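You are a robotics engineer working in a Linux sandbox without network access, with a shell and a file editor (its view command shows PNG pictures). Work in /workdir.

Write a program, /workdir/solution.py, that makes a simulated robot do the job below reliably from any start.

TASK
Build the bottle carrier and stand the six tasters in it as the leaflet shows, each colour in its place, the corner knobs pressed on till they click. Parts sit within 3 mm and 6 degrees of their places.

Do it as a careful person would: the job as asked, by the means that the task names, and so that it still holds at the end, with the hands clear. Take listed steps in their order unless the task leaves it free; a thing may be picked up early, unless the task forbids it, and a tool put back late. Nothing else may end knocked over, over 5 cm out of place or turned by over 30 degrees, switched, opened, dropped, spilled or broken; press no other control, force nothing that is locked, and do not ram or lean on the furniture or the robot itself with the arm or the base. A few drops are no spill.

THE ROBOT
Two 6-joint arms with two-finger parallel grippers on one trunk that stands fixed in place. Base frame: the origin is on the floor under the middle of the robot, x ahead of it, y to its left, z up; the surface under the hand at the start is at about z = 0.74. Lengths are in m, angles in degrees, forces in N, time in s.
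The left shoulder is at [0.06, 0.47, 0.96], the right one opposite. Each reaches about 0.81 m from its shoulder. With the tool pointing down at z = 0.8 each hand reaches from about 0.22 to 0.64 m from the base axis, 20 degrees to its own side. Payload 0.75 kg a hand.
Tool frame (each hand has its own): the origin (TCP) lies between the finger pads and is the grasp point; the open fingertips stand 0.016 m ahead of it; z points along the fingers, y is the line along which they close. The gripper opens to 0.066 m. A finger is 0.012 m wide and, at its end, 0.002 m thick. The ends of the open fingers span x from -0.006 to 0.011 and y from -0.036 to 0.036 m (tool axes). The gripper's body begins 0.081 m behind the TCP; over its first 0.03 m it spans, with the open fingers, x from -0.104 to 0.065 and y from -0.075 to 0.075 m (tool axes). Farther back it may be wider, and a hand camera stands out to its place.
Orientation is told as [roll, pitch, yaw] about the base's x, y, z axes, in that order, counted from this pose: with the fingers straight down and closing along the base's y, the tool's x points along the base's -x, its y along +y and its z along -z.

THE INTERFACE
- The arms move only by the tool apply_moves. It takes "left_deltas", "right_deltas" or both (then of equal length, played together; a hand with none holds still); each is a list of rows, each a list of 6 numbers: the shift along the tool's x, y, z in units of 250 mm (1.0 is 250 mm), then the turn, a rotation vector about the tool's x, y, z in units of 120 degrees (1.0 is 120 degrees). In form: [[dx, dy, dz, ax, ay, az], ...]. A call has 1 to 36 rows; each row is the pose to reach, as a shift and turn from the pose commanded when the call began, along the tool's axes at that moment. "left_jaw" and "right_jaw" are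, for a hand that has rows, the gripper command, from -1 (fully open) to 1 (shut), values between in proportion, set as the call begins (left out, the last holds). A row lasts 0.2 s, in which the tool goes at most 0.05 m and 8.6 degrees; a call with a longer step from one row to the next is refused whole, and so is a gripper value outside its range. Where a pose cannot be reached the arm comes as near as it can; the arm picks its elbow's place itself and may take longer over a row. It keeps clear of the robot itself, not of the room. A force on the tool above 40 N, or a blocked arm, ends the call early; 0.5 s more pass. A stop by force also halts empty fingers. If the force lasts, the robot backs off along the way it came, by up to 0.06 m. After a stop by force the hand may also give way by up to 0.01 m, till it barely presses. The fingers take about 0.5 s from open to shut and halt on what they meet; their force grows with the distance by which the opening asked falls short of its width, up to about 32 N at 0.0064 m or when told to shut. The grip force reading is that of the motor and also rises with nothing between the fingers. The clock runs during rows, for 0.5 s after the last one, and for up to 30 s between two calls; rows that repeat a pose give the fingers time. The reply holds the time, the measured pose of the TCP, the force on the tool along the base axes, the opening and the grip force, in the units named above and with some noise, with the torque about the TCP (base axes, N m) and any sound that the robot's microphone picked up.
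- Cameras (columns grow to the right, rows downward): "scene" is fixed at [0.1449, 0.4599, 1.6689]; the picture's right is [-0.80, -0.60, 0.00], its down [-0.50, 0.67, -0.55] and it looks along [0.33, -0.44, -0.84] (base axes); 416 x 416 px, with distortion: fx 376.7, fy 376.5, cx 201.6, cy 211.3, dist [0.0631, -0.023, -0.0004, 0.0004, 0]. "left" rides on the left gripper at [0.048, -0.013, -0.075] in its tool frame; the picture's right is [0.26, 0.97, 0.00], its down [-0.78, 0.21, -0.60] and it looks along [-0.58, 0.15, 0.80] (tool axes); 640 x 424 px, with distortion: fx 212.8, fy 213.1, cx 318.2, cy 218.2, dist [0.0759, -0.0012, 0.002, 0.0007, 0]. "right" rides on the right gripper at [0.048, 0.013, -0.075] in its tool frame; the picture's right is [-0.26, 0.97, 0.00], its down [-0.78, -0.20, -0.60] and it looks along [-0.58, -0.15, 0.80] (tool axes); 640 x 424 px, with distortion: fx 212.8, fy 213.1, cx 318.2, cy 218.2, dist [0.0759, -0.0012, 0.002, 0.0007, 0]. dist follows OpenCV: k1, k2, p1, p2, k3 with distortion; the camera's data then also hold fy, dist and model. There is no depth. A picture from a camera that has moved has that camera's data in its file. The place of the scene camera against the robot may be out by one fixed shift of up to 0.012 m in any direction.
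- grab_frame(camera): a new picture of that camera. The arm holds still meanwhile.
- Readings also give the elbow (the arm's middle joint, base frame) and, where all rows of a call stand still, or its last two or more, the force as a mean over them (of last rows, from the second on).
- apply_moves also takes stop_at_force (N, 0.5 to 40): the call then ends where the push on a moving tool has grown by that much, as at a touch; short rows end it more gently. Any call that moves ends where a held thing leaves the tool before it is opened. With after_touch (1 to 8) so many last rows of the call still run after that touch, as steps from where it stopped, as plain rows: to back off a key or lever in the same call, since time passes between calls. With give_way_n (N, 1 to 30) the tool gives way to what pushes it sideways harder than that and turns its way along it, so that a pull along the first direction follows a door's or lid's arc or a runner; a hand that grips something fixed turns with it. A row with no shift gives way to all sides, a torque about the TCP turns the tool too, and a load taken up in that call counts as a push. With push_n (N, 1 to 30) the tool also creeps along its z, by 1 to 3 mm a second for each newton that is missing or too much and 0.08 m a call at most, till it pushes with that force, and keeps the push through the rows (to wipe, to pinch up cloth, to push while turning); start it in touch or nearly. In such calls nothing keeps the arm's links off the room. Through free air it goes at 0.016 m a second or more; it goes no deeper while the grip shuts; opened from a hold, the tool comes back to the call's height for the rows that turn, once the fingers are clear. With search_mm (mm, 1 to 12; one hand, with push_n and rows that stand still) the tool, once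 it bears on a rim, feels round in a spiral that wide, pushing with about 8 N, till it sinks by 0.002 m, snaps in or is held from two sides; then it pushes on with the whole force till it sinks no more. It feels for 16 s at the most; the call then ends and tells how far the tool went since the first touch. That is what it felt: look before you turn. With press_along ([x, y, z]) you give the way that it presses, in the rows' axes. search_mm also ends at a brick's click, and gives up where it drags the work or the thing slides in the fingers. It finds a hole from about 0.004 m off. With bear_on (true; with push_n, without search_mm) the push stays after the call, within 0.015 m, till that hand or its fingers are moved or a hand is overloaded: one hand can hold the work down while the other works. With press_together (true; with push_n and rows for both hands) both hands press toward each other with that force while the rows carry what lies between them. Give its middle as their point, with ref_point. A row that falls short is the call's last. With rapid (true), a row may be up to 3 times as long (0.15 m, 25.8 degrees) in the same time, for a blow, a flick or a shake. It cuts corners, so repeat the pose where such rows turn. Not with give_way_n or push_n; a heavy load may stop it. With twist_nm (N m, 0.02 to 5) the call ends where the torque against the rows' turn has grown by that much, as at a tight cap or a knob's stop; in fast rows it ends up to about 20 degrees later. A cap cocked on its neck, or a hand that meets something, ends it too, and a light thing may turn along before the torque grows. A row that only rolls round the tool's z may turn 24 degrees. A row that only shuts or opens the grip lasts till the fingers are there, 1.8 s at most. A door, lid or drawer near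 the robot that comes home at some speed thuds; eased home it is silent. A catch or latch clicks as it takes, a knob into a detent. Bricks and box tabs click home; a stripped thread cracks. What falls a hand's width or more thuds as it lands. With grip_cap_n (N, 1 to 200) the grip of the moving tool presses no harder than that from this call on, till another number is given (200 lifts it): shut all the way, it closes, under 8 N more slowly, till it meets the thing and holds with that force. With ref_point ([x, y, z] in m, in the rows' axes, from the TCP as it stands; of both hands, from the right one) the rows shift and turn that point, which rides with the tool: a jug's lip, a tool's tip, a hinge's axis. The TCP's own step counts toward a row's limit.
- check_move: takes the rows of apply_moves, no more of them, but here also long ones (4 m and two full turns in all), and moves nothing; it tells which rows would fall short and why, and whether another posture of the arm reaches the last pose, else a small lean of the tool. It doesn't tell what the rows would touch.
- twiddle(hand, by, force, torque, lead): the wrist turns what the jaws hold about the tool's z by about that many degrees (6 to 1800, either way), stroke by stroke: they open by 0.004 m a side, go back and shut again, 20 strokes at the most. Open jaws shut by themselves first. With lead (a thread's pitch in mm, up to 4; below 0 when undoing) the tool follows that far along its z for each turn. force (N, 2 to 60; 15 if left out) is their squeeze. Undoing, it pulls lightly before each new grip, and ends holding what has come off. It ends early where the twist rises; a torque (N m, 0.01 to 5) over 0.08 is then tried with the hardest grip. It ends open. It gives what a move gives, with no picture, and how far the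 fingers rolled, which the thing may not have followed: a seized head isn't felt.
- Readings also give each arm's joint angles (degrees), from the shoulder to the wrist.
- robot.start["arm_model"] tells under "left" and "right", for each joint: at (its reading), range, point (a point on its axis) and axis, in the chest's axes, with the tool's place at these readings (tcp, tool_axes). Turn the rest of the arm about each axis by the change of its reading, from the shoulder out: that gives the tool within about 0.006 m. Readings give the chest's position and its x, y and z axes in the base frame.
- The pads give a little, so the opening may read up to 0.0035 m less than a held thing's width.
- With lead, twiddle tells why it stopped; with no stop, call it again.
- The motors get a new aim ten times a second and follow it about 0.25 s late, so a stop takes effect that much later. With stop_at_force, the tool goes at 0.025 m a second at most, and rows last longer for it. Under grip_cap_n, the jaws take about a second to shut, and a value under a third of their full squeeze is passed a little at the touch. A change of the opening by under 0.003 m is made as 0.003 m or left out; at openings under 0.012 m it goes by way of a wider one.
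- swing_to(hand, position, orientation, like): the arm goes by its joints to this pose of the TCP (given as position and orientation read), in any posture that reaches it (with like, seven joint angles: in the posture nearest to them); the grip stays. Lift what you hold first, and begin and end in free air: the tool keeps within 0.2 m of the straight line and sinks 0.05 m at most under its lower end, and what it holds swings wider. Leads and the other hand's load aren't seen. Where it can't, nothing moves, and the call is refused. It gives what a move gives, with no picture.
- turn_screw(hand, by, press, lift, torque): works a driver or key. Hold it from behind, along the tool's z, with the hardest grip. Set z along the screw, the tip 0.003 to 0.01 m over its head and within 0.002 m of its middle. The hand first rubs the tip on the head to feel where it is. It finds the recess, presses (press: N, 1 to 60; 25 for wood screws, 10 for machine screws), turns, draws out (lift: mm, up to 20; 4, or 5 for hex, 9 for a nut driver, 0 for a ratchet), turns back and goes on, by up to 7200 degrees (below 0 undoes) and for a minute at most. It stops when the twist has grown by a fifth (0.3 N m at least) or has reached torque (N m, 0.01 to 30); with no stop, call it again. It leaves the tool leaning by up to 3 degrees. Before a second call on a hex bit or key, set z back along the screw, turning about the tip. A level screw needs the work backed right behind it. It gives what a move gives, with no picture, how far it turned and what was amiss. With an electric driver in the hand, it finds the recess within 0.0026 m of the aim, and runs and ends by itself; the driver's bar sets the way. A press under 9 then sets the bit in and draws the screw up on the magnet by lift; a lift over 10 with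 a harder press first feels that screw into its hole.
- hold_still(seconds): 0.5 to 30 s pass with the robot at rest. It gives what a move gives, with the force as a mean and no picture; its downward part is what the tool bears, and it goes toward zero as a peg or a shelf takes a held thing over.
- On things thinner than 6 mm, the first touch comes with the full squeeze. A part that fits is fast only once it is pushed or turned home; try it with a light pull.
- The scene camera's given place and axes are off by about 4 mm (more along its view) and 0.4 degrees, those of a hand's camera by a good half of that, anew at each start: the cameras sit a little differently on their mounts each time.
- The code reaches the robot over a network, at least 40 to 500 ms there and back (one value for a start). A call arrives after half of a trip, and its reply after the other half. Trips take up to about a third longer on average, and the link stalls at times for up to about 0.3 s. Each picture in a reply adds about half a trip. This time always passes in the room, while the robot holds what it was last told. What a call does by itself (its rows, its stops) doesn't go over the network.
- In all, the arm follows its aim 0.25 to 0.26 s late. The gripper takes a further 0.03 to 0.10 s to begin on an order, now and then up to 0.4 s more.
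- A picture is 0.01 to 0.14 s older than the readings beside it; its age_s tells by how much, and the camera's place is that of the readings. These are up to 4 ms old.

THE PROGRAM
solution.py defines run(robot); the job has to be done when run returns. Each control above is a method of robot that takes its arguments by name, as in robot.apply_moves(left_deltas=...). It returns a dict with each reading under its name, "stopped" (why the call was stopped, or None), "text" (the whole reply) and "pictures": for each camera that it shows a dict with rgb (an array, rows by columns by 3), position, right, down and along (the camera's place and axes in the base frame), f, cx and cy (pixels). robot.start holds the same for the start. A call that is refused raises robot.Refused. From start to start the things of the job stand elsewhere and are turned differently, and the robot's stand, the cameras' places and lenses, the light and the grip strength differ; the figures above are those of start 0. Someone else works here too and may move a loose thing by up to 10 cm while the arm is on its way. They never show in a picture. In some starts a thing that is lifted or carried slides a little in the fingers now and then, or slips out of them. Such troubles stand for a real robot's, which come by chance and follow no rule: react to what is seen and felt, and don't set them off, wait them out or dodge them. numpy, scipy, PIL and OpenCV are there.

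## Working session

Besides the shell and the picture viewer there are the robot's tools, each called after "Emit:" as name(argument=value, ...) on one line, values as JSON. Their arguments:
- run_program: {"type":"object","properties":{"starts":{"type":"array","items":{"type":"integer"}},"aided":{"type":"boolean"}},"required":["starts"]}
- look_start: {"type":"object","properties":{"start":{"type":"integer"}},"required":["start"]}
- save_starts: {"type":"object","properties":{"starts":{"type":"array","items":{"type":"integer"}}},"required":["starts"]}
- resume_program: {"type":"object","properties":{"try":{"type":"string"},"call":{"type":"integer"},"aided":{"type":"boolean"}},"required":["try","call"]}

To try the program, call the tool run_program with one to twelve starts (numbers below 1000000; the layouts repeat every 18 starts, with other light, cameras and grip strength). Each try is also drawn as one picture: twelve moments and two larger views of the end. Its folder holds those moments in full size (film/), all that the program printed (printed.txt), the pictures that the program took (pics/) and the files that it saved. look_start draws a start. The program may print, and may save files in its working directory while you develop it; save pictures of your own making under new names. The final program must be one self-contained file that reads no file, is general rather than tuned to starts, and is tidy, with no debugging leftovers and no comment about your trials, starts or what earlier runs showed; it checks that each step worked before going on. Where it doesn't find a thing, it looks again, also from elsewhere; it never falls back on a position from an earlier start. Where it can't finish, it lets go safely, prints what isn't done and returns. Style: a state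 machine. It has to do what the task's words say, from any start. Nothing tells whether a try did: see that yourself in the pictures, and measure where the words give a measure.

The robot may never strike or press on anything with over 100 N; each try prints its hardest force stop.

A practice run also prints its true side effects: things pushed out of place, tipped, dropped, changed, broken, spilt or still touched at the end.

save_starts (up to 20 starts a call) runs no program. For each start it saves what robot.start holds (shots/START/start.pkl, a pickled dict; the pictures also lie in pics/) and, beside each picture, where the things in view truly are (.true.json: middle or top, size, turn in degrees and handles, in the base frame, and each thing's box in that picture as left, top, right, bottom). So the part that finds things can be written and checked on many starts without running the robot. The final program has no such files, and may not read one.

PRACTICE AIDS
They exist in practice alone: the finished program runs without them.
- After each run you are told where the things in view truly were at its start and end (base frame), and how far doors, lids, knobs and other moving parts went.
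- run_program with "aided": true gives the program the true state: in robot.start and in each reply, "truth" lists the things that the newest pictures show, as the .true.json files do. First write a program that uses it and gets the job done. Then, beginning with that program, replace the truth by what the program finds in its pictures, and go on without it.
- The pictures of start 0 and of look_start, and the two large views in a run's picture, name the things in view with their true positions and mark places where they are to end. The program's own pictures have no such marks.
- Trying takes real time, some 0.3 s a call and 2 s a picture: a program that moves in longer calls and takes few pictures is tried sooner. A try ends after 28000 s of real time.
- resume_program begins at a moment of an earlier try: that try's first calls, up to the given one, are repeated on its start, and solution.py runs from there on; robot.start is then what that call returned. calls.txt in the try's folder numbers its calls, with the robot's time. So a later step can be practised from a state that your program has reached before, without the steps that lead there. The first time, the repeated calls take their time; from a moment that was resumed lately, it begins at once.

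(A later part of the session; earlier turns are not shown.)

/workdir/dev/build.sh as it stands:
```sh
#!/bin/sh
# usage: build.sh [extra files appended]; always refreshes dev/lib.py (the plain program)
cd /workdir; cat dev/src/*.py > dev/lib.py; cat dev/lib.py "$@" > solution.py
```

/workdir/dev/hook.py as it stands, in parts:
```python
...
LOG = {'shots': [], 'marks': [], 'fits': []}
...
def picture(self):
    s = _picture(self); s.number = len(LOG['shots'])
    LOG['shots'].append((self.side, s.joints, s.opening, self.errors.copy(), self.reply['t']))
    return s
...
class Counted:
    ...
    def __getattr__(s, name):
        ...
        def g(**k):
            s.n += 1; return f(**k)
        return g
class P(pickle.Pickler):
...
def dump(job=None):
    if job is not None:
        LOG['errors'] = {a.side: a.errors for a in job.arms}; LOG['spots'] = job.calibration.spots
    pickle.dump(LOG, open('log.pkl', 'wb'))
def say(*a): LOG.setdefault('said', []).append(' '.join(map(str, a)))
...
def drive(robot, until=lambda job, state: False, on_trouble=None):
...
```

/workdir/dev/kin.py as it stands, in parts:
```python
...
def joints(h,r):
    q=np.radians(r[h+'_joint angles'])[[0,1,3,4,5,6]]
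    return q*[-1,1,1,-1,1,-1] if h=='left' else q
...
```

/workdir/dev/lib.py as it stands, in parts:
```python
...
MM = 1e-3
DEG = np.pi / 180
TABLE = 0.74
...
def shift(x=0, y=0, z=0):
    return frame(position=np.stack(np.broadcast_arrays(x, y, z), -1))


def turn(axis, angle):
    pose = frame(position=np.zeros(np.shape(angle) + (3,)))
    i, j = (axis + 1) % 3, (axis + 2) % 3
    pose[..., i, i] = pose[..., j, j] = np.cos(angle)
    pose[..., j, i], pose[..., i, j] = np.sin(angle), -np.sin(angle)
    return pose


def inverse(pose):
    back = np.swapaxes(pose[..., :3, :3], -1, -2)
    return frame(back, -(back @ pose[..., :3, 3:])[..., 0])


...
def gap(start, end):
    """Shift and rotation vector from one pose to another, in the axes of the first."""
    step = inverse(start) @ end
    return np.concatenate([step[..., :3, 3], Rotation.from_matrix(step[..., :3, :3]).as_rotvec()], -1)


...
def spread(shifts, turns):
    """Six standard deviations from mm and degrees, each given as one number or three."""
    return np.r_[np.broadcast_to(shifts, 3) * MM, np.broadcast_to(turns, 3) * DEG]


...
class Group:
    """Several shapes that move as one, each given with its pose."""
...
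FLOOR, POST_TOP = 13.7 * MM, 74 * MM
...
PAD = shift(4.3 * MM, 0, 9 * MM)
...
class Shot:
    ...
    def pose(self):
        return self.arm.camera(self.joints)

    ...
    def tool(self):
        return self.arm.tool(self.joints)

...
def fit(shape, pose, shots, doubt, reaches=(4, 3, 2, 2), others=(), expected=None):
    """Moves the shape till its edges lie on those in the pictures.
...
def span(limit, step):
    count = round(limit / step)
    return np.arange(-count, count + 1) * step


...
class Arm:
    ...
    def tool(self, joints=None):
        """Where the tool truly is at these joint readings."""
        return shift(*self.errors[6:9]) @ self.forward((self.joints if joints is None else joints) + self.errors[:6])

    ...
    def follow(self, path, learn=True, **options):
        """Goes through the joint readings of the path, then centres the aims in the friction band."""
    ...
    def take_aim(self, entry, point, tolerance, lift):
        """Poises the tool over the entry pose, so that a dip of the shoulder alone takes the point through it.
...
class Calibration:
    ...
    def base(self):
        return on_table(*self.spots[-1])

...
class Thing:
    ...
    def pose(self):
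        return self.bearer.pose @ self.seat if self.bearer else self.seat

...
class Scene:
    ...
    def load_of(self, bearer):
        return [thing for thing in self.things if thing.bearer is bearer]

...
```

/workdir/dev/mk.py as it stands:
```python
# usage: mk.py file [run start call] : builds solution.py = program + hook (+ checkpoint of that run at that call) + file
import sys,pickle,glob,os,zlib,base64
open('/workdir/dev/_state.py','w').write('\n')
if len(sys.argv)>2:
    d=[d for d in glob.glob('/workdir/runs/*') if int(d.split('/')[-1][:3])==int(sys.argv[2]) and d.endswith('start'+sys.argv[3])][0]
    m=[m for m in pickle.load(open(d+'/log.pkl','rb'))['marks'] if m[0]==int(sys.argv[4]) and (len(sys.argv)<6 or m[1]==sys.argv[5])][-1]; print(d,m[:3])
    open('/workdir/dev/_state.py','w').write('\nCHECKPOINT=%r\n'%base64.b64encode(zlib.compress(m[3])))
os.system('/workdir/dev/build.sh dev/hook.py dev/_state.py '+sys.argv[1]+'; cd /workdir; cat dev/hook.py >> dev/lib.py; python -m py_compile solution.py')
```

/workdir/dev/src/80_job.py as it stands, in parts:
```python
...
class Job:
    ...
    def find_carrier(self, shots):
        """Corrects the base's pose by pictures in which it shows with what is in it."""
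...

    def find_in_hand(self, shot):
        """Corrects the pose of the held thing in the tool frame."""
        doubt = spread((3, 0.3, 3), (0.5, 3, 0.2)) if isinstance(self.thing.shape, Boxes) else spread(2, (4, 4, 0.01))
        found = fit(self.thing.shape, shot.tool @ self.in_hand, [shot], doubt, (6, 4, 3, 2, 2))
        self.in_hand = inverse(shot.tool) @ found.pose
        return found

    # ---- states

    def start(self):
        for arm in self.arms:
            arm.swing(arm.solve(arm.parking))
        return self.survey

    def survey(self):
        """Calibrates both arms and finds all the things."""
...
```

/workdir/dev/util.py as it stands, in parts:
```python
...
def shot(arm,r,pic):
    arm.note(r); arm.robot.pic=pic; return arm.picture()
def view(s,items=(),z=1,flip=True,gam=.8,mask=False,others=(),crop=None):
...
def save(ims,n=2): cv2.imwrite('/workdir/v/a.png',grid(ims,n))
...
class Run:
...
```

```bash
cd /workdir; grep PECK $(ls -d runs/* | tail -1)/said.txt; cd dev; python - <<'E'
from util import *
R=Run(19,0); ims=[]
for i in (42,43):
    s=R[i]; ims.append(view(s,z=3,gam=.6)[400:1272,500:1400])
save(ims,2)
E
```

```text
PECK 0 0 seen [ 0.5 -0.3  3.9  0.3] F 3.5 now [-1.  -0.2 -6.1  0.8  0.7  0.1] slip [-0.6 -1.1  1. ] base [-0.   0.1 -0. ] 0.87
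PECK 0 1.6 seen [-0.5  0.7  4.2  0.3] F 8.1 now [-0.7  1.4 -1.9  0.5 -0.8  0.1] slip [-0.2 -0.5 -0.2] base [-0.2  0.6 -0.1] 0.92
PECK 0 -1.6 seen [ 0.4 -1.5  3.9  0. ] F -0.4 now [-0.9 -2.9 -8.  -0.2  1.4 -0.3] slip [-0.7 -0.6  1.4] base [-0.   0.1  0. ] 0.69
PECK 1.6 0 seen [ 4.7 -1.1  4.4  0. ] F 0.5 now [-1.5 -1.6 -7.4 -0.3  1.1 -0.1] slip [-0.2  0.   0.8] base [0.5 1.  0. ] 0.86
PECK -1.6 0 seen [-1.   0.8  3.6 -0.2] F 5.7 now [-0.8 -0.1 -3.5  0.3 -0.9  0.1] slip [ 0.6  0.1 -0.2] base [-0.1  0.1 -0.1] 0.87
PECK 0 2.2 seen [-1.2  2.   4.   0. ] F 5.1 now [ 2.5  2.1 -6.3 -0.1 -1.8 -0. ] slip [ 0.6 -1.9 -1. ] base [ 0.3 -0.   0.5] 0.74
PECK 0 -2.2 seen [-0.1 -2.4  3.1  0.6] F 0.8 now [-1.1 -2.4 -9.6 -0.2  0.1 -0. ] slip [ 0.6 -0.1 -0.4] base [ 0.1  0.5 -0. ] 0.77
PECK 2.2 0 seen [ 5.4 -0.6  4.1 -0. ] F 0.7 now [ 5.8 -0.4 -4.2 -0.2 -3.7  0.1] slip [ 0.9  1.1 -3.3] base [ 0.1 -0.  -0. ] 0.78
PECK -2.2 0 seen [-0.1 -0.5  5.3 -0.1] F -0.2 now [-0.5  0.1 -6.7 -0.2 -4.3 -0.2] slip [ 0.1  1.  -4.4] base [ 0.   0.2 -0. ] 0.75
PECK 0 3 seen [1.9 3.2 3.5 0.1] F 3.5 now [ 0.9  2.6 -4.3 -0.1 -0.5 -0.3] slip [-0.2 -1.  -0.1] base [-0.6  0.1  0.3] 0.89
PECK 0 -3 seen [-0.2 -1.5  4.7 -0.2] F 3.1 now [-0.2 -3.  -5.7 -0.1 -1.   0.3] slip [-0.4 -0.8 -0.8] base [-0.1  0.1  0. ] 0.98
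PECK 3 0 seen [ 3.3 -0.8  3.4 -0.2] F 1.5 now [ 2.3 -0.8 -7.3 -0.3 -0.9 -0.2] slip [-0.  -0.8 -1. ] base [-0.1  0.2 -0. ] 0.97
PECK 0 0 seen [-0.1  0.1  4.5 -0.1] F 3.4 now [ 0.3 -0.5 -7.2 -0.1  0.  -0.1] slip [-0.2 -0.5  0.3] base [ 0.2 -0.   0. ] 0.94
```

View /workdir/v/a.png

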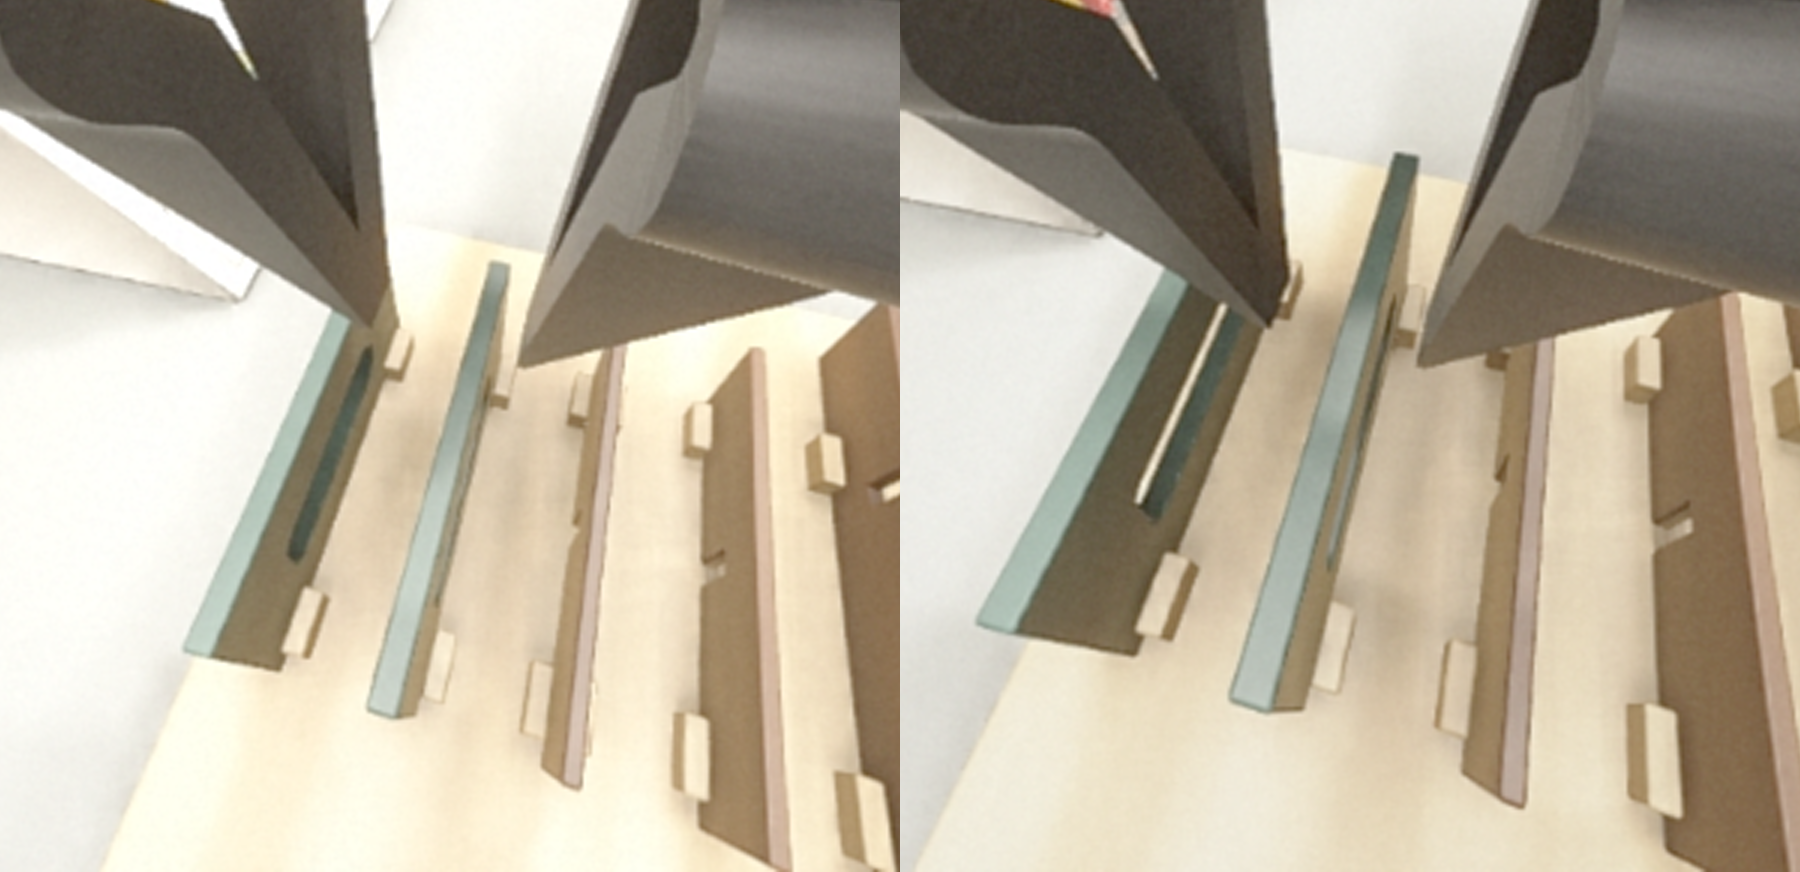

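```bash
cd /workdir/dev; python - <<'E'
from util import *
R=Run(21,0); ims=[]
for i in (0,1,3,5,13,19,21,15):
    s=R[i]; im=view(s,z=4,gam=.7)[1250:1696,950:1400].copy(); cv2.putText(im,str(i),(5,20),0,.7,(0,0,255)); ims.append(im)
save(ims,4)
E
```

```text
(no output)
```

View /workdir/v/a.png

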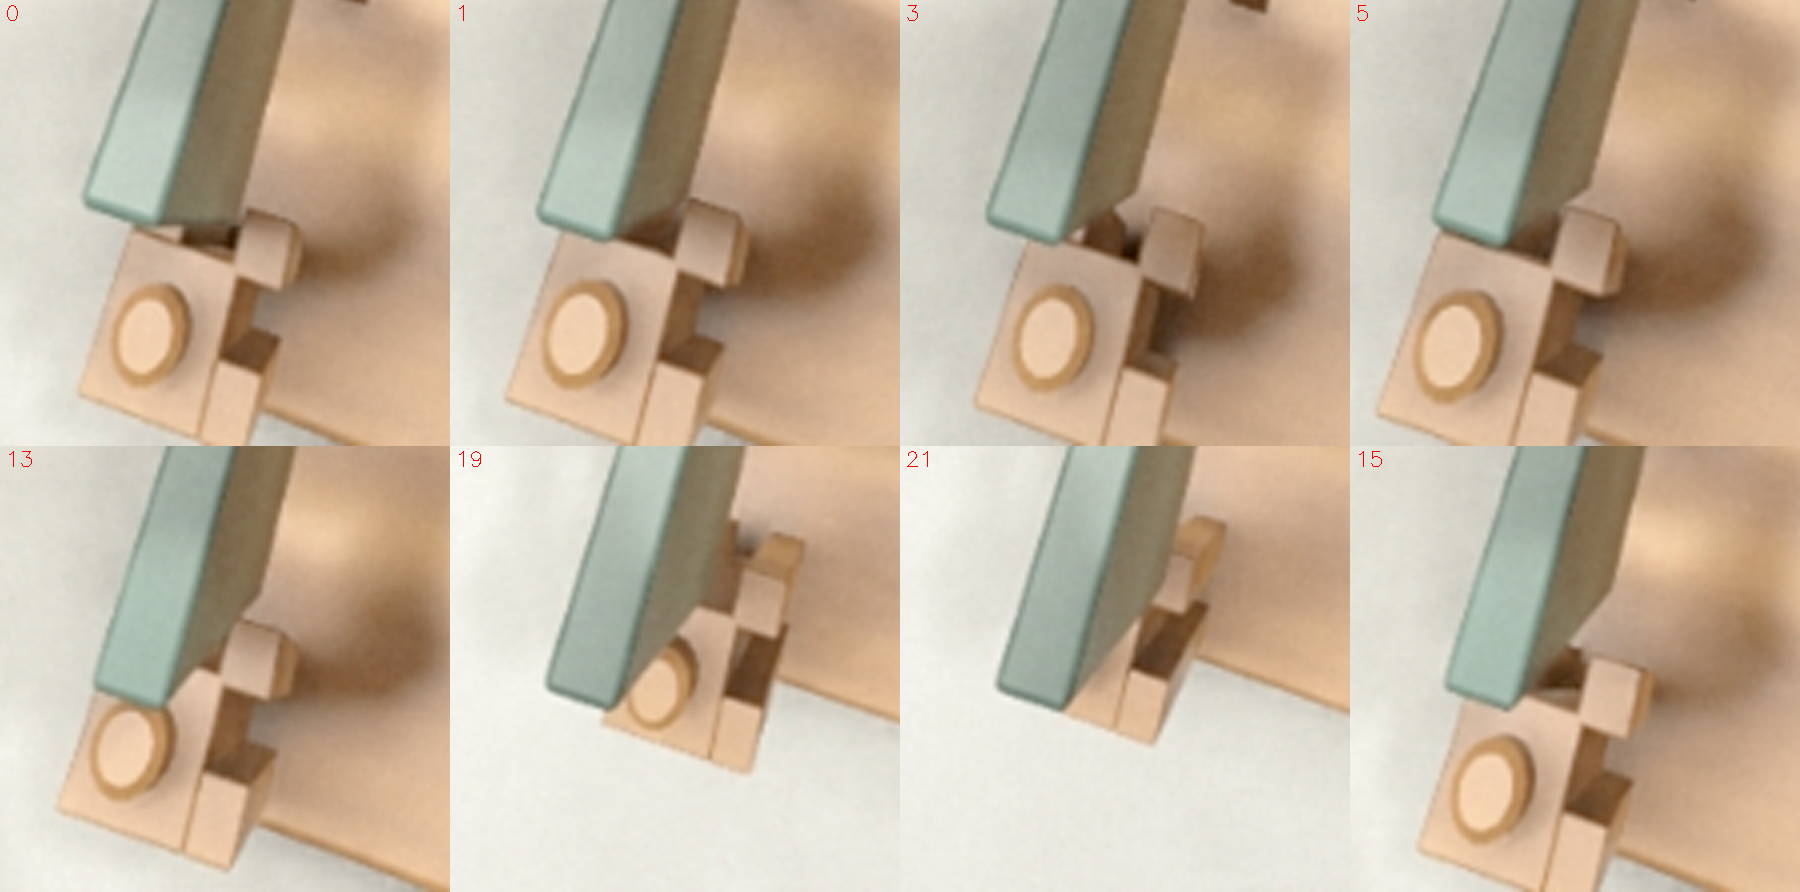

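```bash
cd /workdir/dev; python - <<'E'
from util import *
R=Run(20,0); ims=[]
for i in (0,1,3,5,7,9,11,13,15,17,18,19):
    s=R[i]; im=view(s,z=4,gam=.7)[1300:1660,1000:1320].copy(); cv2.putText(im,str(i),(5,20),0,.7,(0,0,255)); ims.append(im)
save(ims,6)
E
```

```text
(no output)
```

View /workdir/v/a.png

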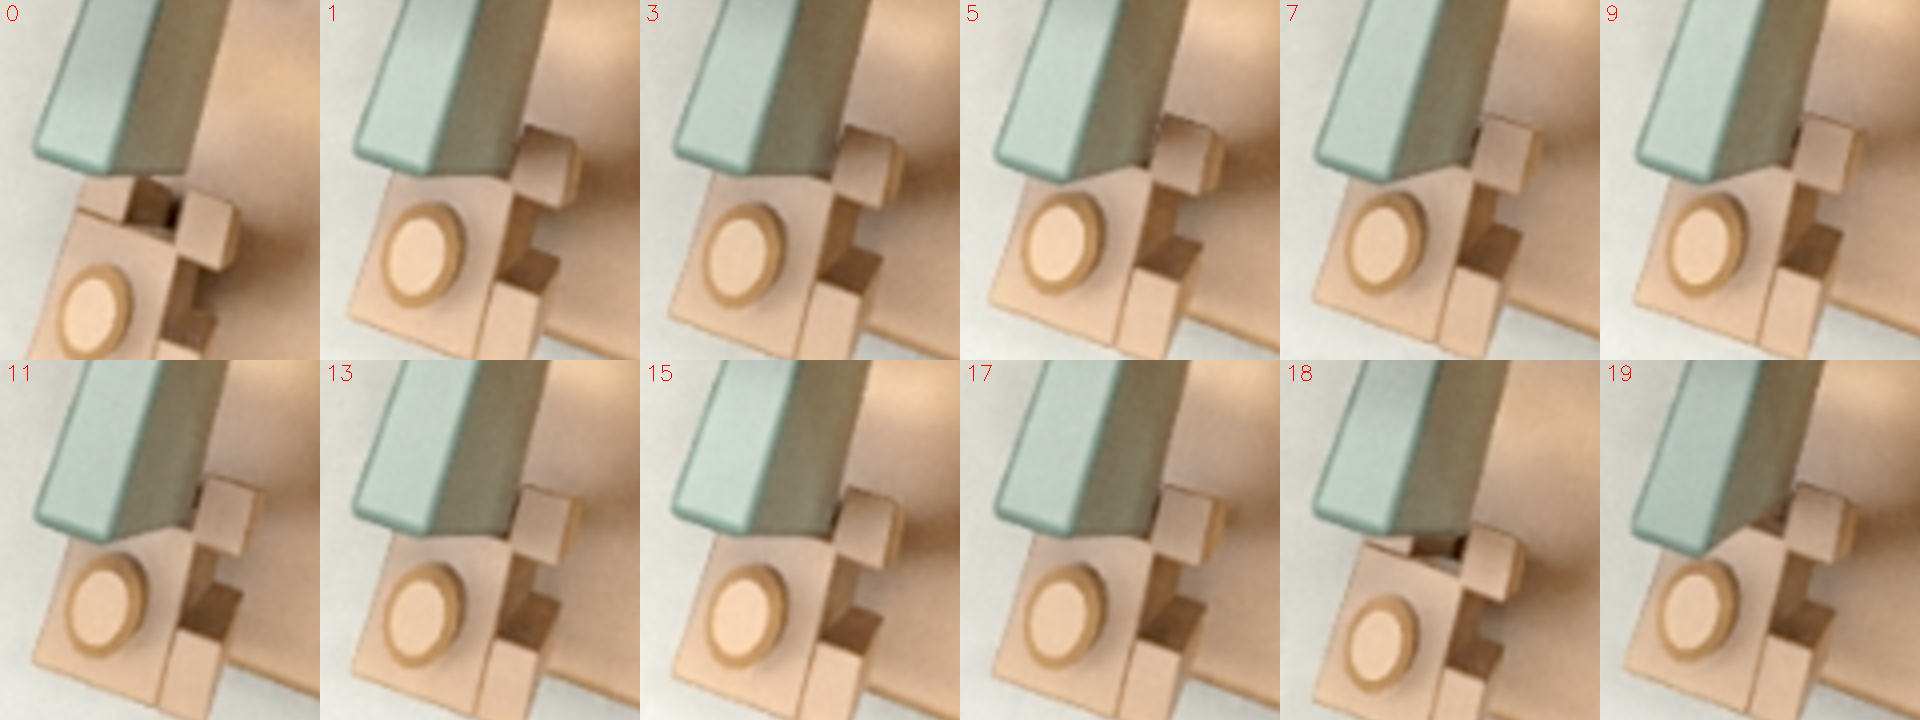

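```bash
cd /workdir && python - <<'E'
p='dev/hook.py'; s=open(p).read()
s=s.replace('''            s.n += 1; return f(**k)
''','''            s.n += 1; r = f(**k)
            if name == 'grab_frame': LOG.setdefault('truth', []).append(r.get('truth'))
            return r
''')
s+='''
def true_of(job):
    T = LOG['truth'][-1]; T = T['things'] if isinstance(T, dict) else T
    p = (job.leg.arm.tool() @ job.in_hand if job.in_hand is not None else job.thing.pose)[:3, 3]
    t = min(T, key=lambda t: np.linalg.norm(p - t['centre']))
    return f"true z{(t['centre'][2]-TABLE)*1e3:.0f} tilt{t['tilt']} foot{(t['foot_top_z'][0]-TABLE)*1e3:.0f} (est z{(p[2]-TABLE)*1e3:.1f})"
def save_said(job): dump(job); open('said.txt', 'w').write('\\n'.join(LOG.get('said', [])) + '\\n')
'''
open(p,'w').write(s)
p='dev/src/80_job.py'; s=open(p).read()
a=s.index('    def find_in_hand'); b=s.index('    # ---- states')
s=s[:a]+'''    def find_in_hand(self, shot):
        """Corrects the pose of the held thing in the tool frame; most likely it has pivoted about the pads."""
        held, pads = Group([(self.thing.shape, inverse(PAD) @ self.in_hand)]), shot.tool @ PAD
        doubt = spread((0.7, 0.2, 0.7), (0.4, 6, 0.2))
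        others = [(thing.shape, thing.pose) for thing in (self.scene.base, *self.scene.load_of(self.scene.base))]
        fits = [fit(held, pads @ turn(Y, pivot), [shot], doubt, (3, 2, 2), others) for pivot in span(16 * DEG, 2 * DEG)]
        found = max(fits, key=lambda found: found.score - 0.2 * abs(gap(pads, found.pose)[4]))
        self.in_hand = inverse(shot.tool) @ found.pose @ inverse(PAD) @ self.in_hand
        return found

'''+s[b:]
open(p,'w').write(s)
E
cat > dev/x_peck.py <<'E'
def run(robot):
    job=drive(robot,lambda j,s:s=='insert'); a=job.left; th=job.thing
    foot=shift(z=-th.shape.half[Z])
    tol=np.array([.4*MM,.3*MM,9,1.5*DEG,1*DEG,.3*MM/th.shape.half[X]])
    def entry():
        E=job.scene.base.pose@job.goal; return shift(z=TABLE+POST_TOP-(E@foot)[2,3])@E
    def look():
        s=a.picture(); r=job.find_in_hand(s); job.find_carrier([s]); LOG.setdefault('hands',[]).append((job.in_hand,job.scene.base.pose)); return r
    for dx,dy in [(0,0),(0,0),(0,.6),(0,-.6),(.7,0),(-.7,0),(0,1),(0,-1),(1.3,0),(-1.3,0),(0,1.5),(0,-1.5),(0,0),(0,0)]:
        look()
        q,rise,sl=a.take_aim(entry()@shift(dx*MM,dy*MM)@inverse(job.in_hand),job.in_hand@foot,tol,.012)
        look(); t0=true_of(job)
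        t=a.joints.copy(); t[1]+=-(gap(entry()@foot,a.tool()@job.in_hand@foot)[2])/rise
        m1=gap(entry()@foot,a.tool(t)@job.in_hand@foot)*U; h0=job.in_hand; b0=job.scene.base.pose
        q0=a.joints.copy(); t[1]-=.008/rise; f0=np.array(a.reply['left_wrist_force'])
        a.follow(np.linspace(q0,t,5)[1:],learn=False); f=np.array(a.reply['left_wrist_force'])-f0
        dq=(a.joints-t)/DEG
        r=look()
        say('PECK',dx,dy,'seen',m1[[0,1,4,5]].round(1),t0,'dq1',dq[1].round(2),'F',f[2].round(1),'\nPECK    now',(gap(entry()@foot,a.tool()@job.in_hand@foot)*U).round(1),'piv',(gap(h0,job.in_hand)*U)[4].round(1),'base',(gap(b0,job.scene.base.pose)*U)[[0,1,5]].round(1),round(r.score,2),true_of(job))
        t=a.joints.copy(); t[1]=q0[1]; a.follow([t])
    save_said(job)
E
python dev/mk.py dev/x_peck.py 19 0 110
```

```text
/workdir/runs/019_start0 (110, 'insert', 45)
```

Emit:
resume_program(try="runs/019_start0", call=110, aided=true)

```text
start 0: the program ran to its end; ended at 679 s after 186 calls; force stops 0; side effects: carrier end0 is still touched; picture: runs/022_start0/film.png
truly, at the start (base frame, m): carrier base middle [0.419, 0.043, 0.782], turned 22.0 degrees; side slat middle [0.332, 0.337, 0.765], turned -90.0 degrees; side slat middle [0.368, 0.337, 0.765], turned -90.0 degrees; side slat middle [0.404, 0.337, 0.765], turned -90.0 degrees; side slat middle [0.44, 0.337, 0.765], turned -90.0 degrees; long divider middle [0.476, 0.337, 0.772], turned -90.0 degrees; short divider middle [0.512, 0.336, 0.772], turned -90.0 degrees; short divider middle [0.548, 0.336, 0.772], turned -90.0 degrees; end board middle [0.584, 0.336, 0.78], turned -90.0 degrees; end board middle [0.62, 0.336, 0.78], turned -90.0 degrees; berry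 taster bottle middle [0.625, -0.239, 0.788], turned 167.0 degrees; ginger taster bottle middle [0.465, -0.302, 0.798], turned 130.0 degrees; lime taster bottle middle [0.544, -0.379, 0.798], turned 40.0 degrees; lime taster bottle middle [0.425, -0.23, 0.798], turned -108.0 degrees; ginger taster bottle middle [0.621, -0.387, 0.788], turned -149.0 degrees; berry taster bottle middle [0.286, -0.166, 0.788], turned 64.0 degrees
truly, at the end (base frame, m): carrier base middle [0.361, 0.045, 0.782], turned 61.0 degrees; side slat middle [0.331, 0.337, 0.765], turned -90.0 degrees; side slat middle [0.367, 0.337, 0.765], turned -90.0 degrees; side slat middle [0.403, 0.337, 0.765], turned -90.0 degrees; side slat middle [0.439, 0.337, 0.765], turned -90.0 degrees; long divider middle [0.475, 0.337, 0.772], turned -90.0 degrees; short divider middle [0.511, 0.336, 0.772], turned -90.0 degrees; short divider middle [0.547, 0.336, 0.772], turned -90.0 degrees; end board middle [0.403, 0.112, 0.854], turned -29.0 degrees; end board middle [0.619, 0.336, 0.78], turned -90.0 degrees; berry taster bottle middle [0.625, -0.239, 0.788], turned 167.0 degrees; ginger taster bottle middle [0.465, -0.302, 0.798], turned 130.0 degrees; lime taster bottle middle [0.544, -0.379, 0.798], turned 40.0 degrees; lime taster bottle middle [0.425, -0.23, 0.798], turned -108.0 degrees; ginger taster bottle middle [0.621, -0.387, 0.788], turned -149.0 degrees; berry taster bottle middle [0.286, -0.166, 0.788], turned 64.0 degrees
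```

```bash
cd /workdir; grep PECK $(ls -d runs/* | tail -1)/said.txt | cut -c5-
```

```text
 0 0 seen [ 2.1 -0.  -3.1 -0. ] true z116 tilt4 foot83 (est z115.6) dq1 -0.27 F 2.9 
    now [ 4.2  0.  -4.3  0.6 -5.8 -0.2] piv -3.3 base [ 0.3 -0.2  0. ] 0.91 true z100 tilt5 foot66 (est z99.6)
 0 0 seen [ 0.1  0.4  0.6 -0.2] true z118 tilt1 foot87 (est z116.8) dq1 -0.21 F 0.7 
    now [-1.1  0.2 -6.3  0.2  1.8 -0.3] piv 0.8 base [-0.1 -0.3  0.2] 0.9 true z98 tilt1 foot67 (est z97.7)
 0 0.6 seen [-0.2  0.2  0.5 -0.1] true z117 tilt2 foot86 (est z116.8) dq1 -0.34 F 0.4 
    now [-0.7 -0.  -5.5  0.1  0.7 -0.1] piv -0.2 base [-0.  0. -0.] 0.89 true z99 tilt0 foot69 (est z98.5)
 0 -0.6 seen [ 0.3 -0.3 -0.3  0.1] true z116 tilt1 foot85 (est z115.6) dq1 -0.27 F 0.4 
    now [-0.8 -0.5 -5.8  0.1  1.  -0.1] piv 0.8 base [-0.5 -0.3  0.2] 0.91 true z98 tilt1 foot68 (est z98.2)
 0.7 0 seen [-0.4  0.3 -0.2  0.1] true z118 tilt2 foot86 (est z117.9) dq1 -0.07 F 0.0 
    now [-1.8  0.2 -6.3  0.   1.2 -0.2] piv 0.6 base [-0.4 -0.5  0.3] 0.89 true z98 tilt1 foot67 (est z97.7)
 -0.7 0 seen [-1.  -0.5  0.8  0. ] true z116 tilt1 foot85 (est z116.9) dq1 -0.33 F -0.1 
    now [-0.6 -0.5 -5.3  0.2  1.  -0.3] piv -0.1 base [-0.3 -0.4  0.3] 0.9 true z98 tilt1 foot68 (est z98.7)
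 0 1 seen [-0.3  0.7  0.3  0.1] true z117 tilt1 foot85 (est z117.5) dq1 -0.28 F 0.9 
    now [-1.8  0.3 -6.5 -0.3  2.6 -0.2] piv 2.3 base [-0.4 -0.4  0.3] 0.91 true z96 tilt2 foot64 (est z97.4)
 0 -1 seen [ 0.3 -1.3 -0.9 -0.1] true z116 tilt2 foot85 (est z117.2) dq1 -0.32 F 0.7 
    now [-0.4 -0.6 -5.   0.4 -0.  -0.1] piv 0.5 base [-0.2  0.1  0. ] 0.95 true z98 tilt1 foot68 (est z99.0)
 1.3 0 seen [1.2 0.2 1.  0. ] true z121 tilt2 foot89 (est z121.8) dq1 -0.66 F 1.9 
    now [ 4.6  0.  -2.8  0.2 -4.6  0. ] piv -5.9 base [ 0.  -0.  -0.1] 0.87 true z101 tilt5 foot67 (est z101.1)
 -1.3 0 seen [-0.7 -0.  -0.2 -0. ] true z120 tilt2 foot88 (est z120.2) dq1 -0.02 F 0.2 
    now [-1.5  0.1 -7.8  0.1  1.  -0.2] piv 0.6 base [-0.4 -0.6  0.3] 0.88 true z96 tilt1 foot65 (est z96.2)
 0 1.5 seen [-0.2  1.8  0.4 -0.3] true z116 tilt1 foot85 (est z116.5) dq1 -0.9 F 2.3 
    now [ 0.2  1.4  0.5  0.1  1.  -0.3] piv 0.7 base [-0.  -0.1  0. ] 0.91 true z104 tilt1 foot73 (est z104.5)
 0 -1.5 seen [ 0.1 -1.5 -0.1 -0.1] true z114 tilt2 foot82 (est z114.4) dq1 -0.05 F 0.5 
    now [-0.9 -0.  -6.8  0.6  0.5 -0.2] piv -0.2 base [ 0.1 -0.   0.1] 0.86 true z97 tilt1 foot67 (est z97.2)
 0 0 seen [ 0.1 -0.1 -0.6 -0. ] true z117 tilt2 foot85 (est z117.7) dq1 -0.14 F -2.1 
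    now [-1.2  0.1 -6.3 -0.1  0.3  0.1] piv 0.5 base [ 0.1 -0.  -0.1] 0.87 true z97 tilt0 foot67 (est z97.7)
 0 0 seen [-0.9  0.3  0.4 -0. ] true z116 tilt2 foot85 (est z116.7) dq1 -0.24 F -2.1 
    now [-1.4 -0.1 -5.6  0.   0.6 -0.1] piv -0.5 base [-0.1 -0.5  0.2] 0.86 true z98 tilt0 foot68 (est z98.4)
```

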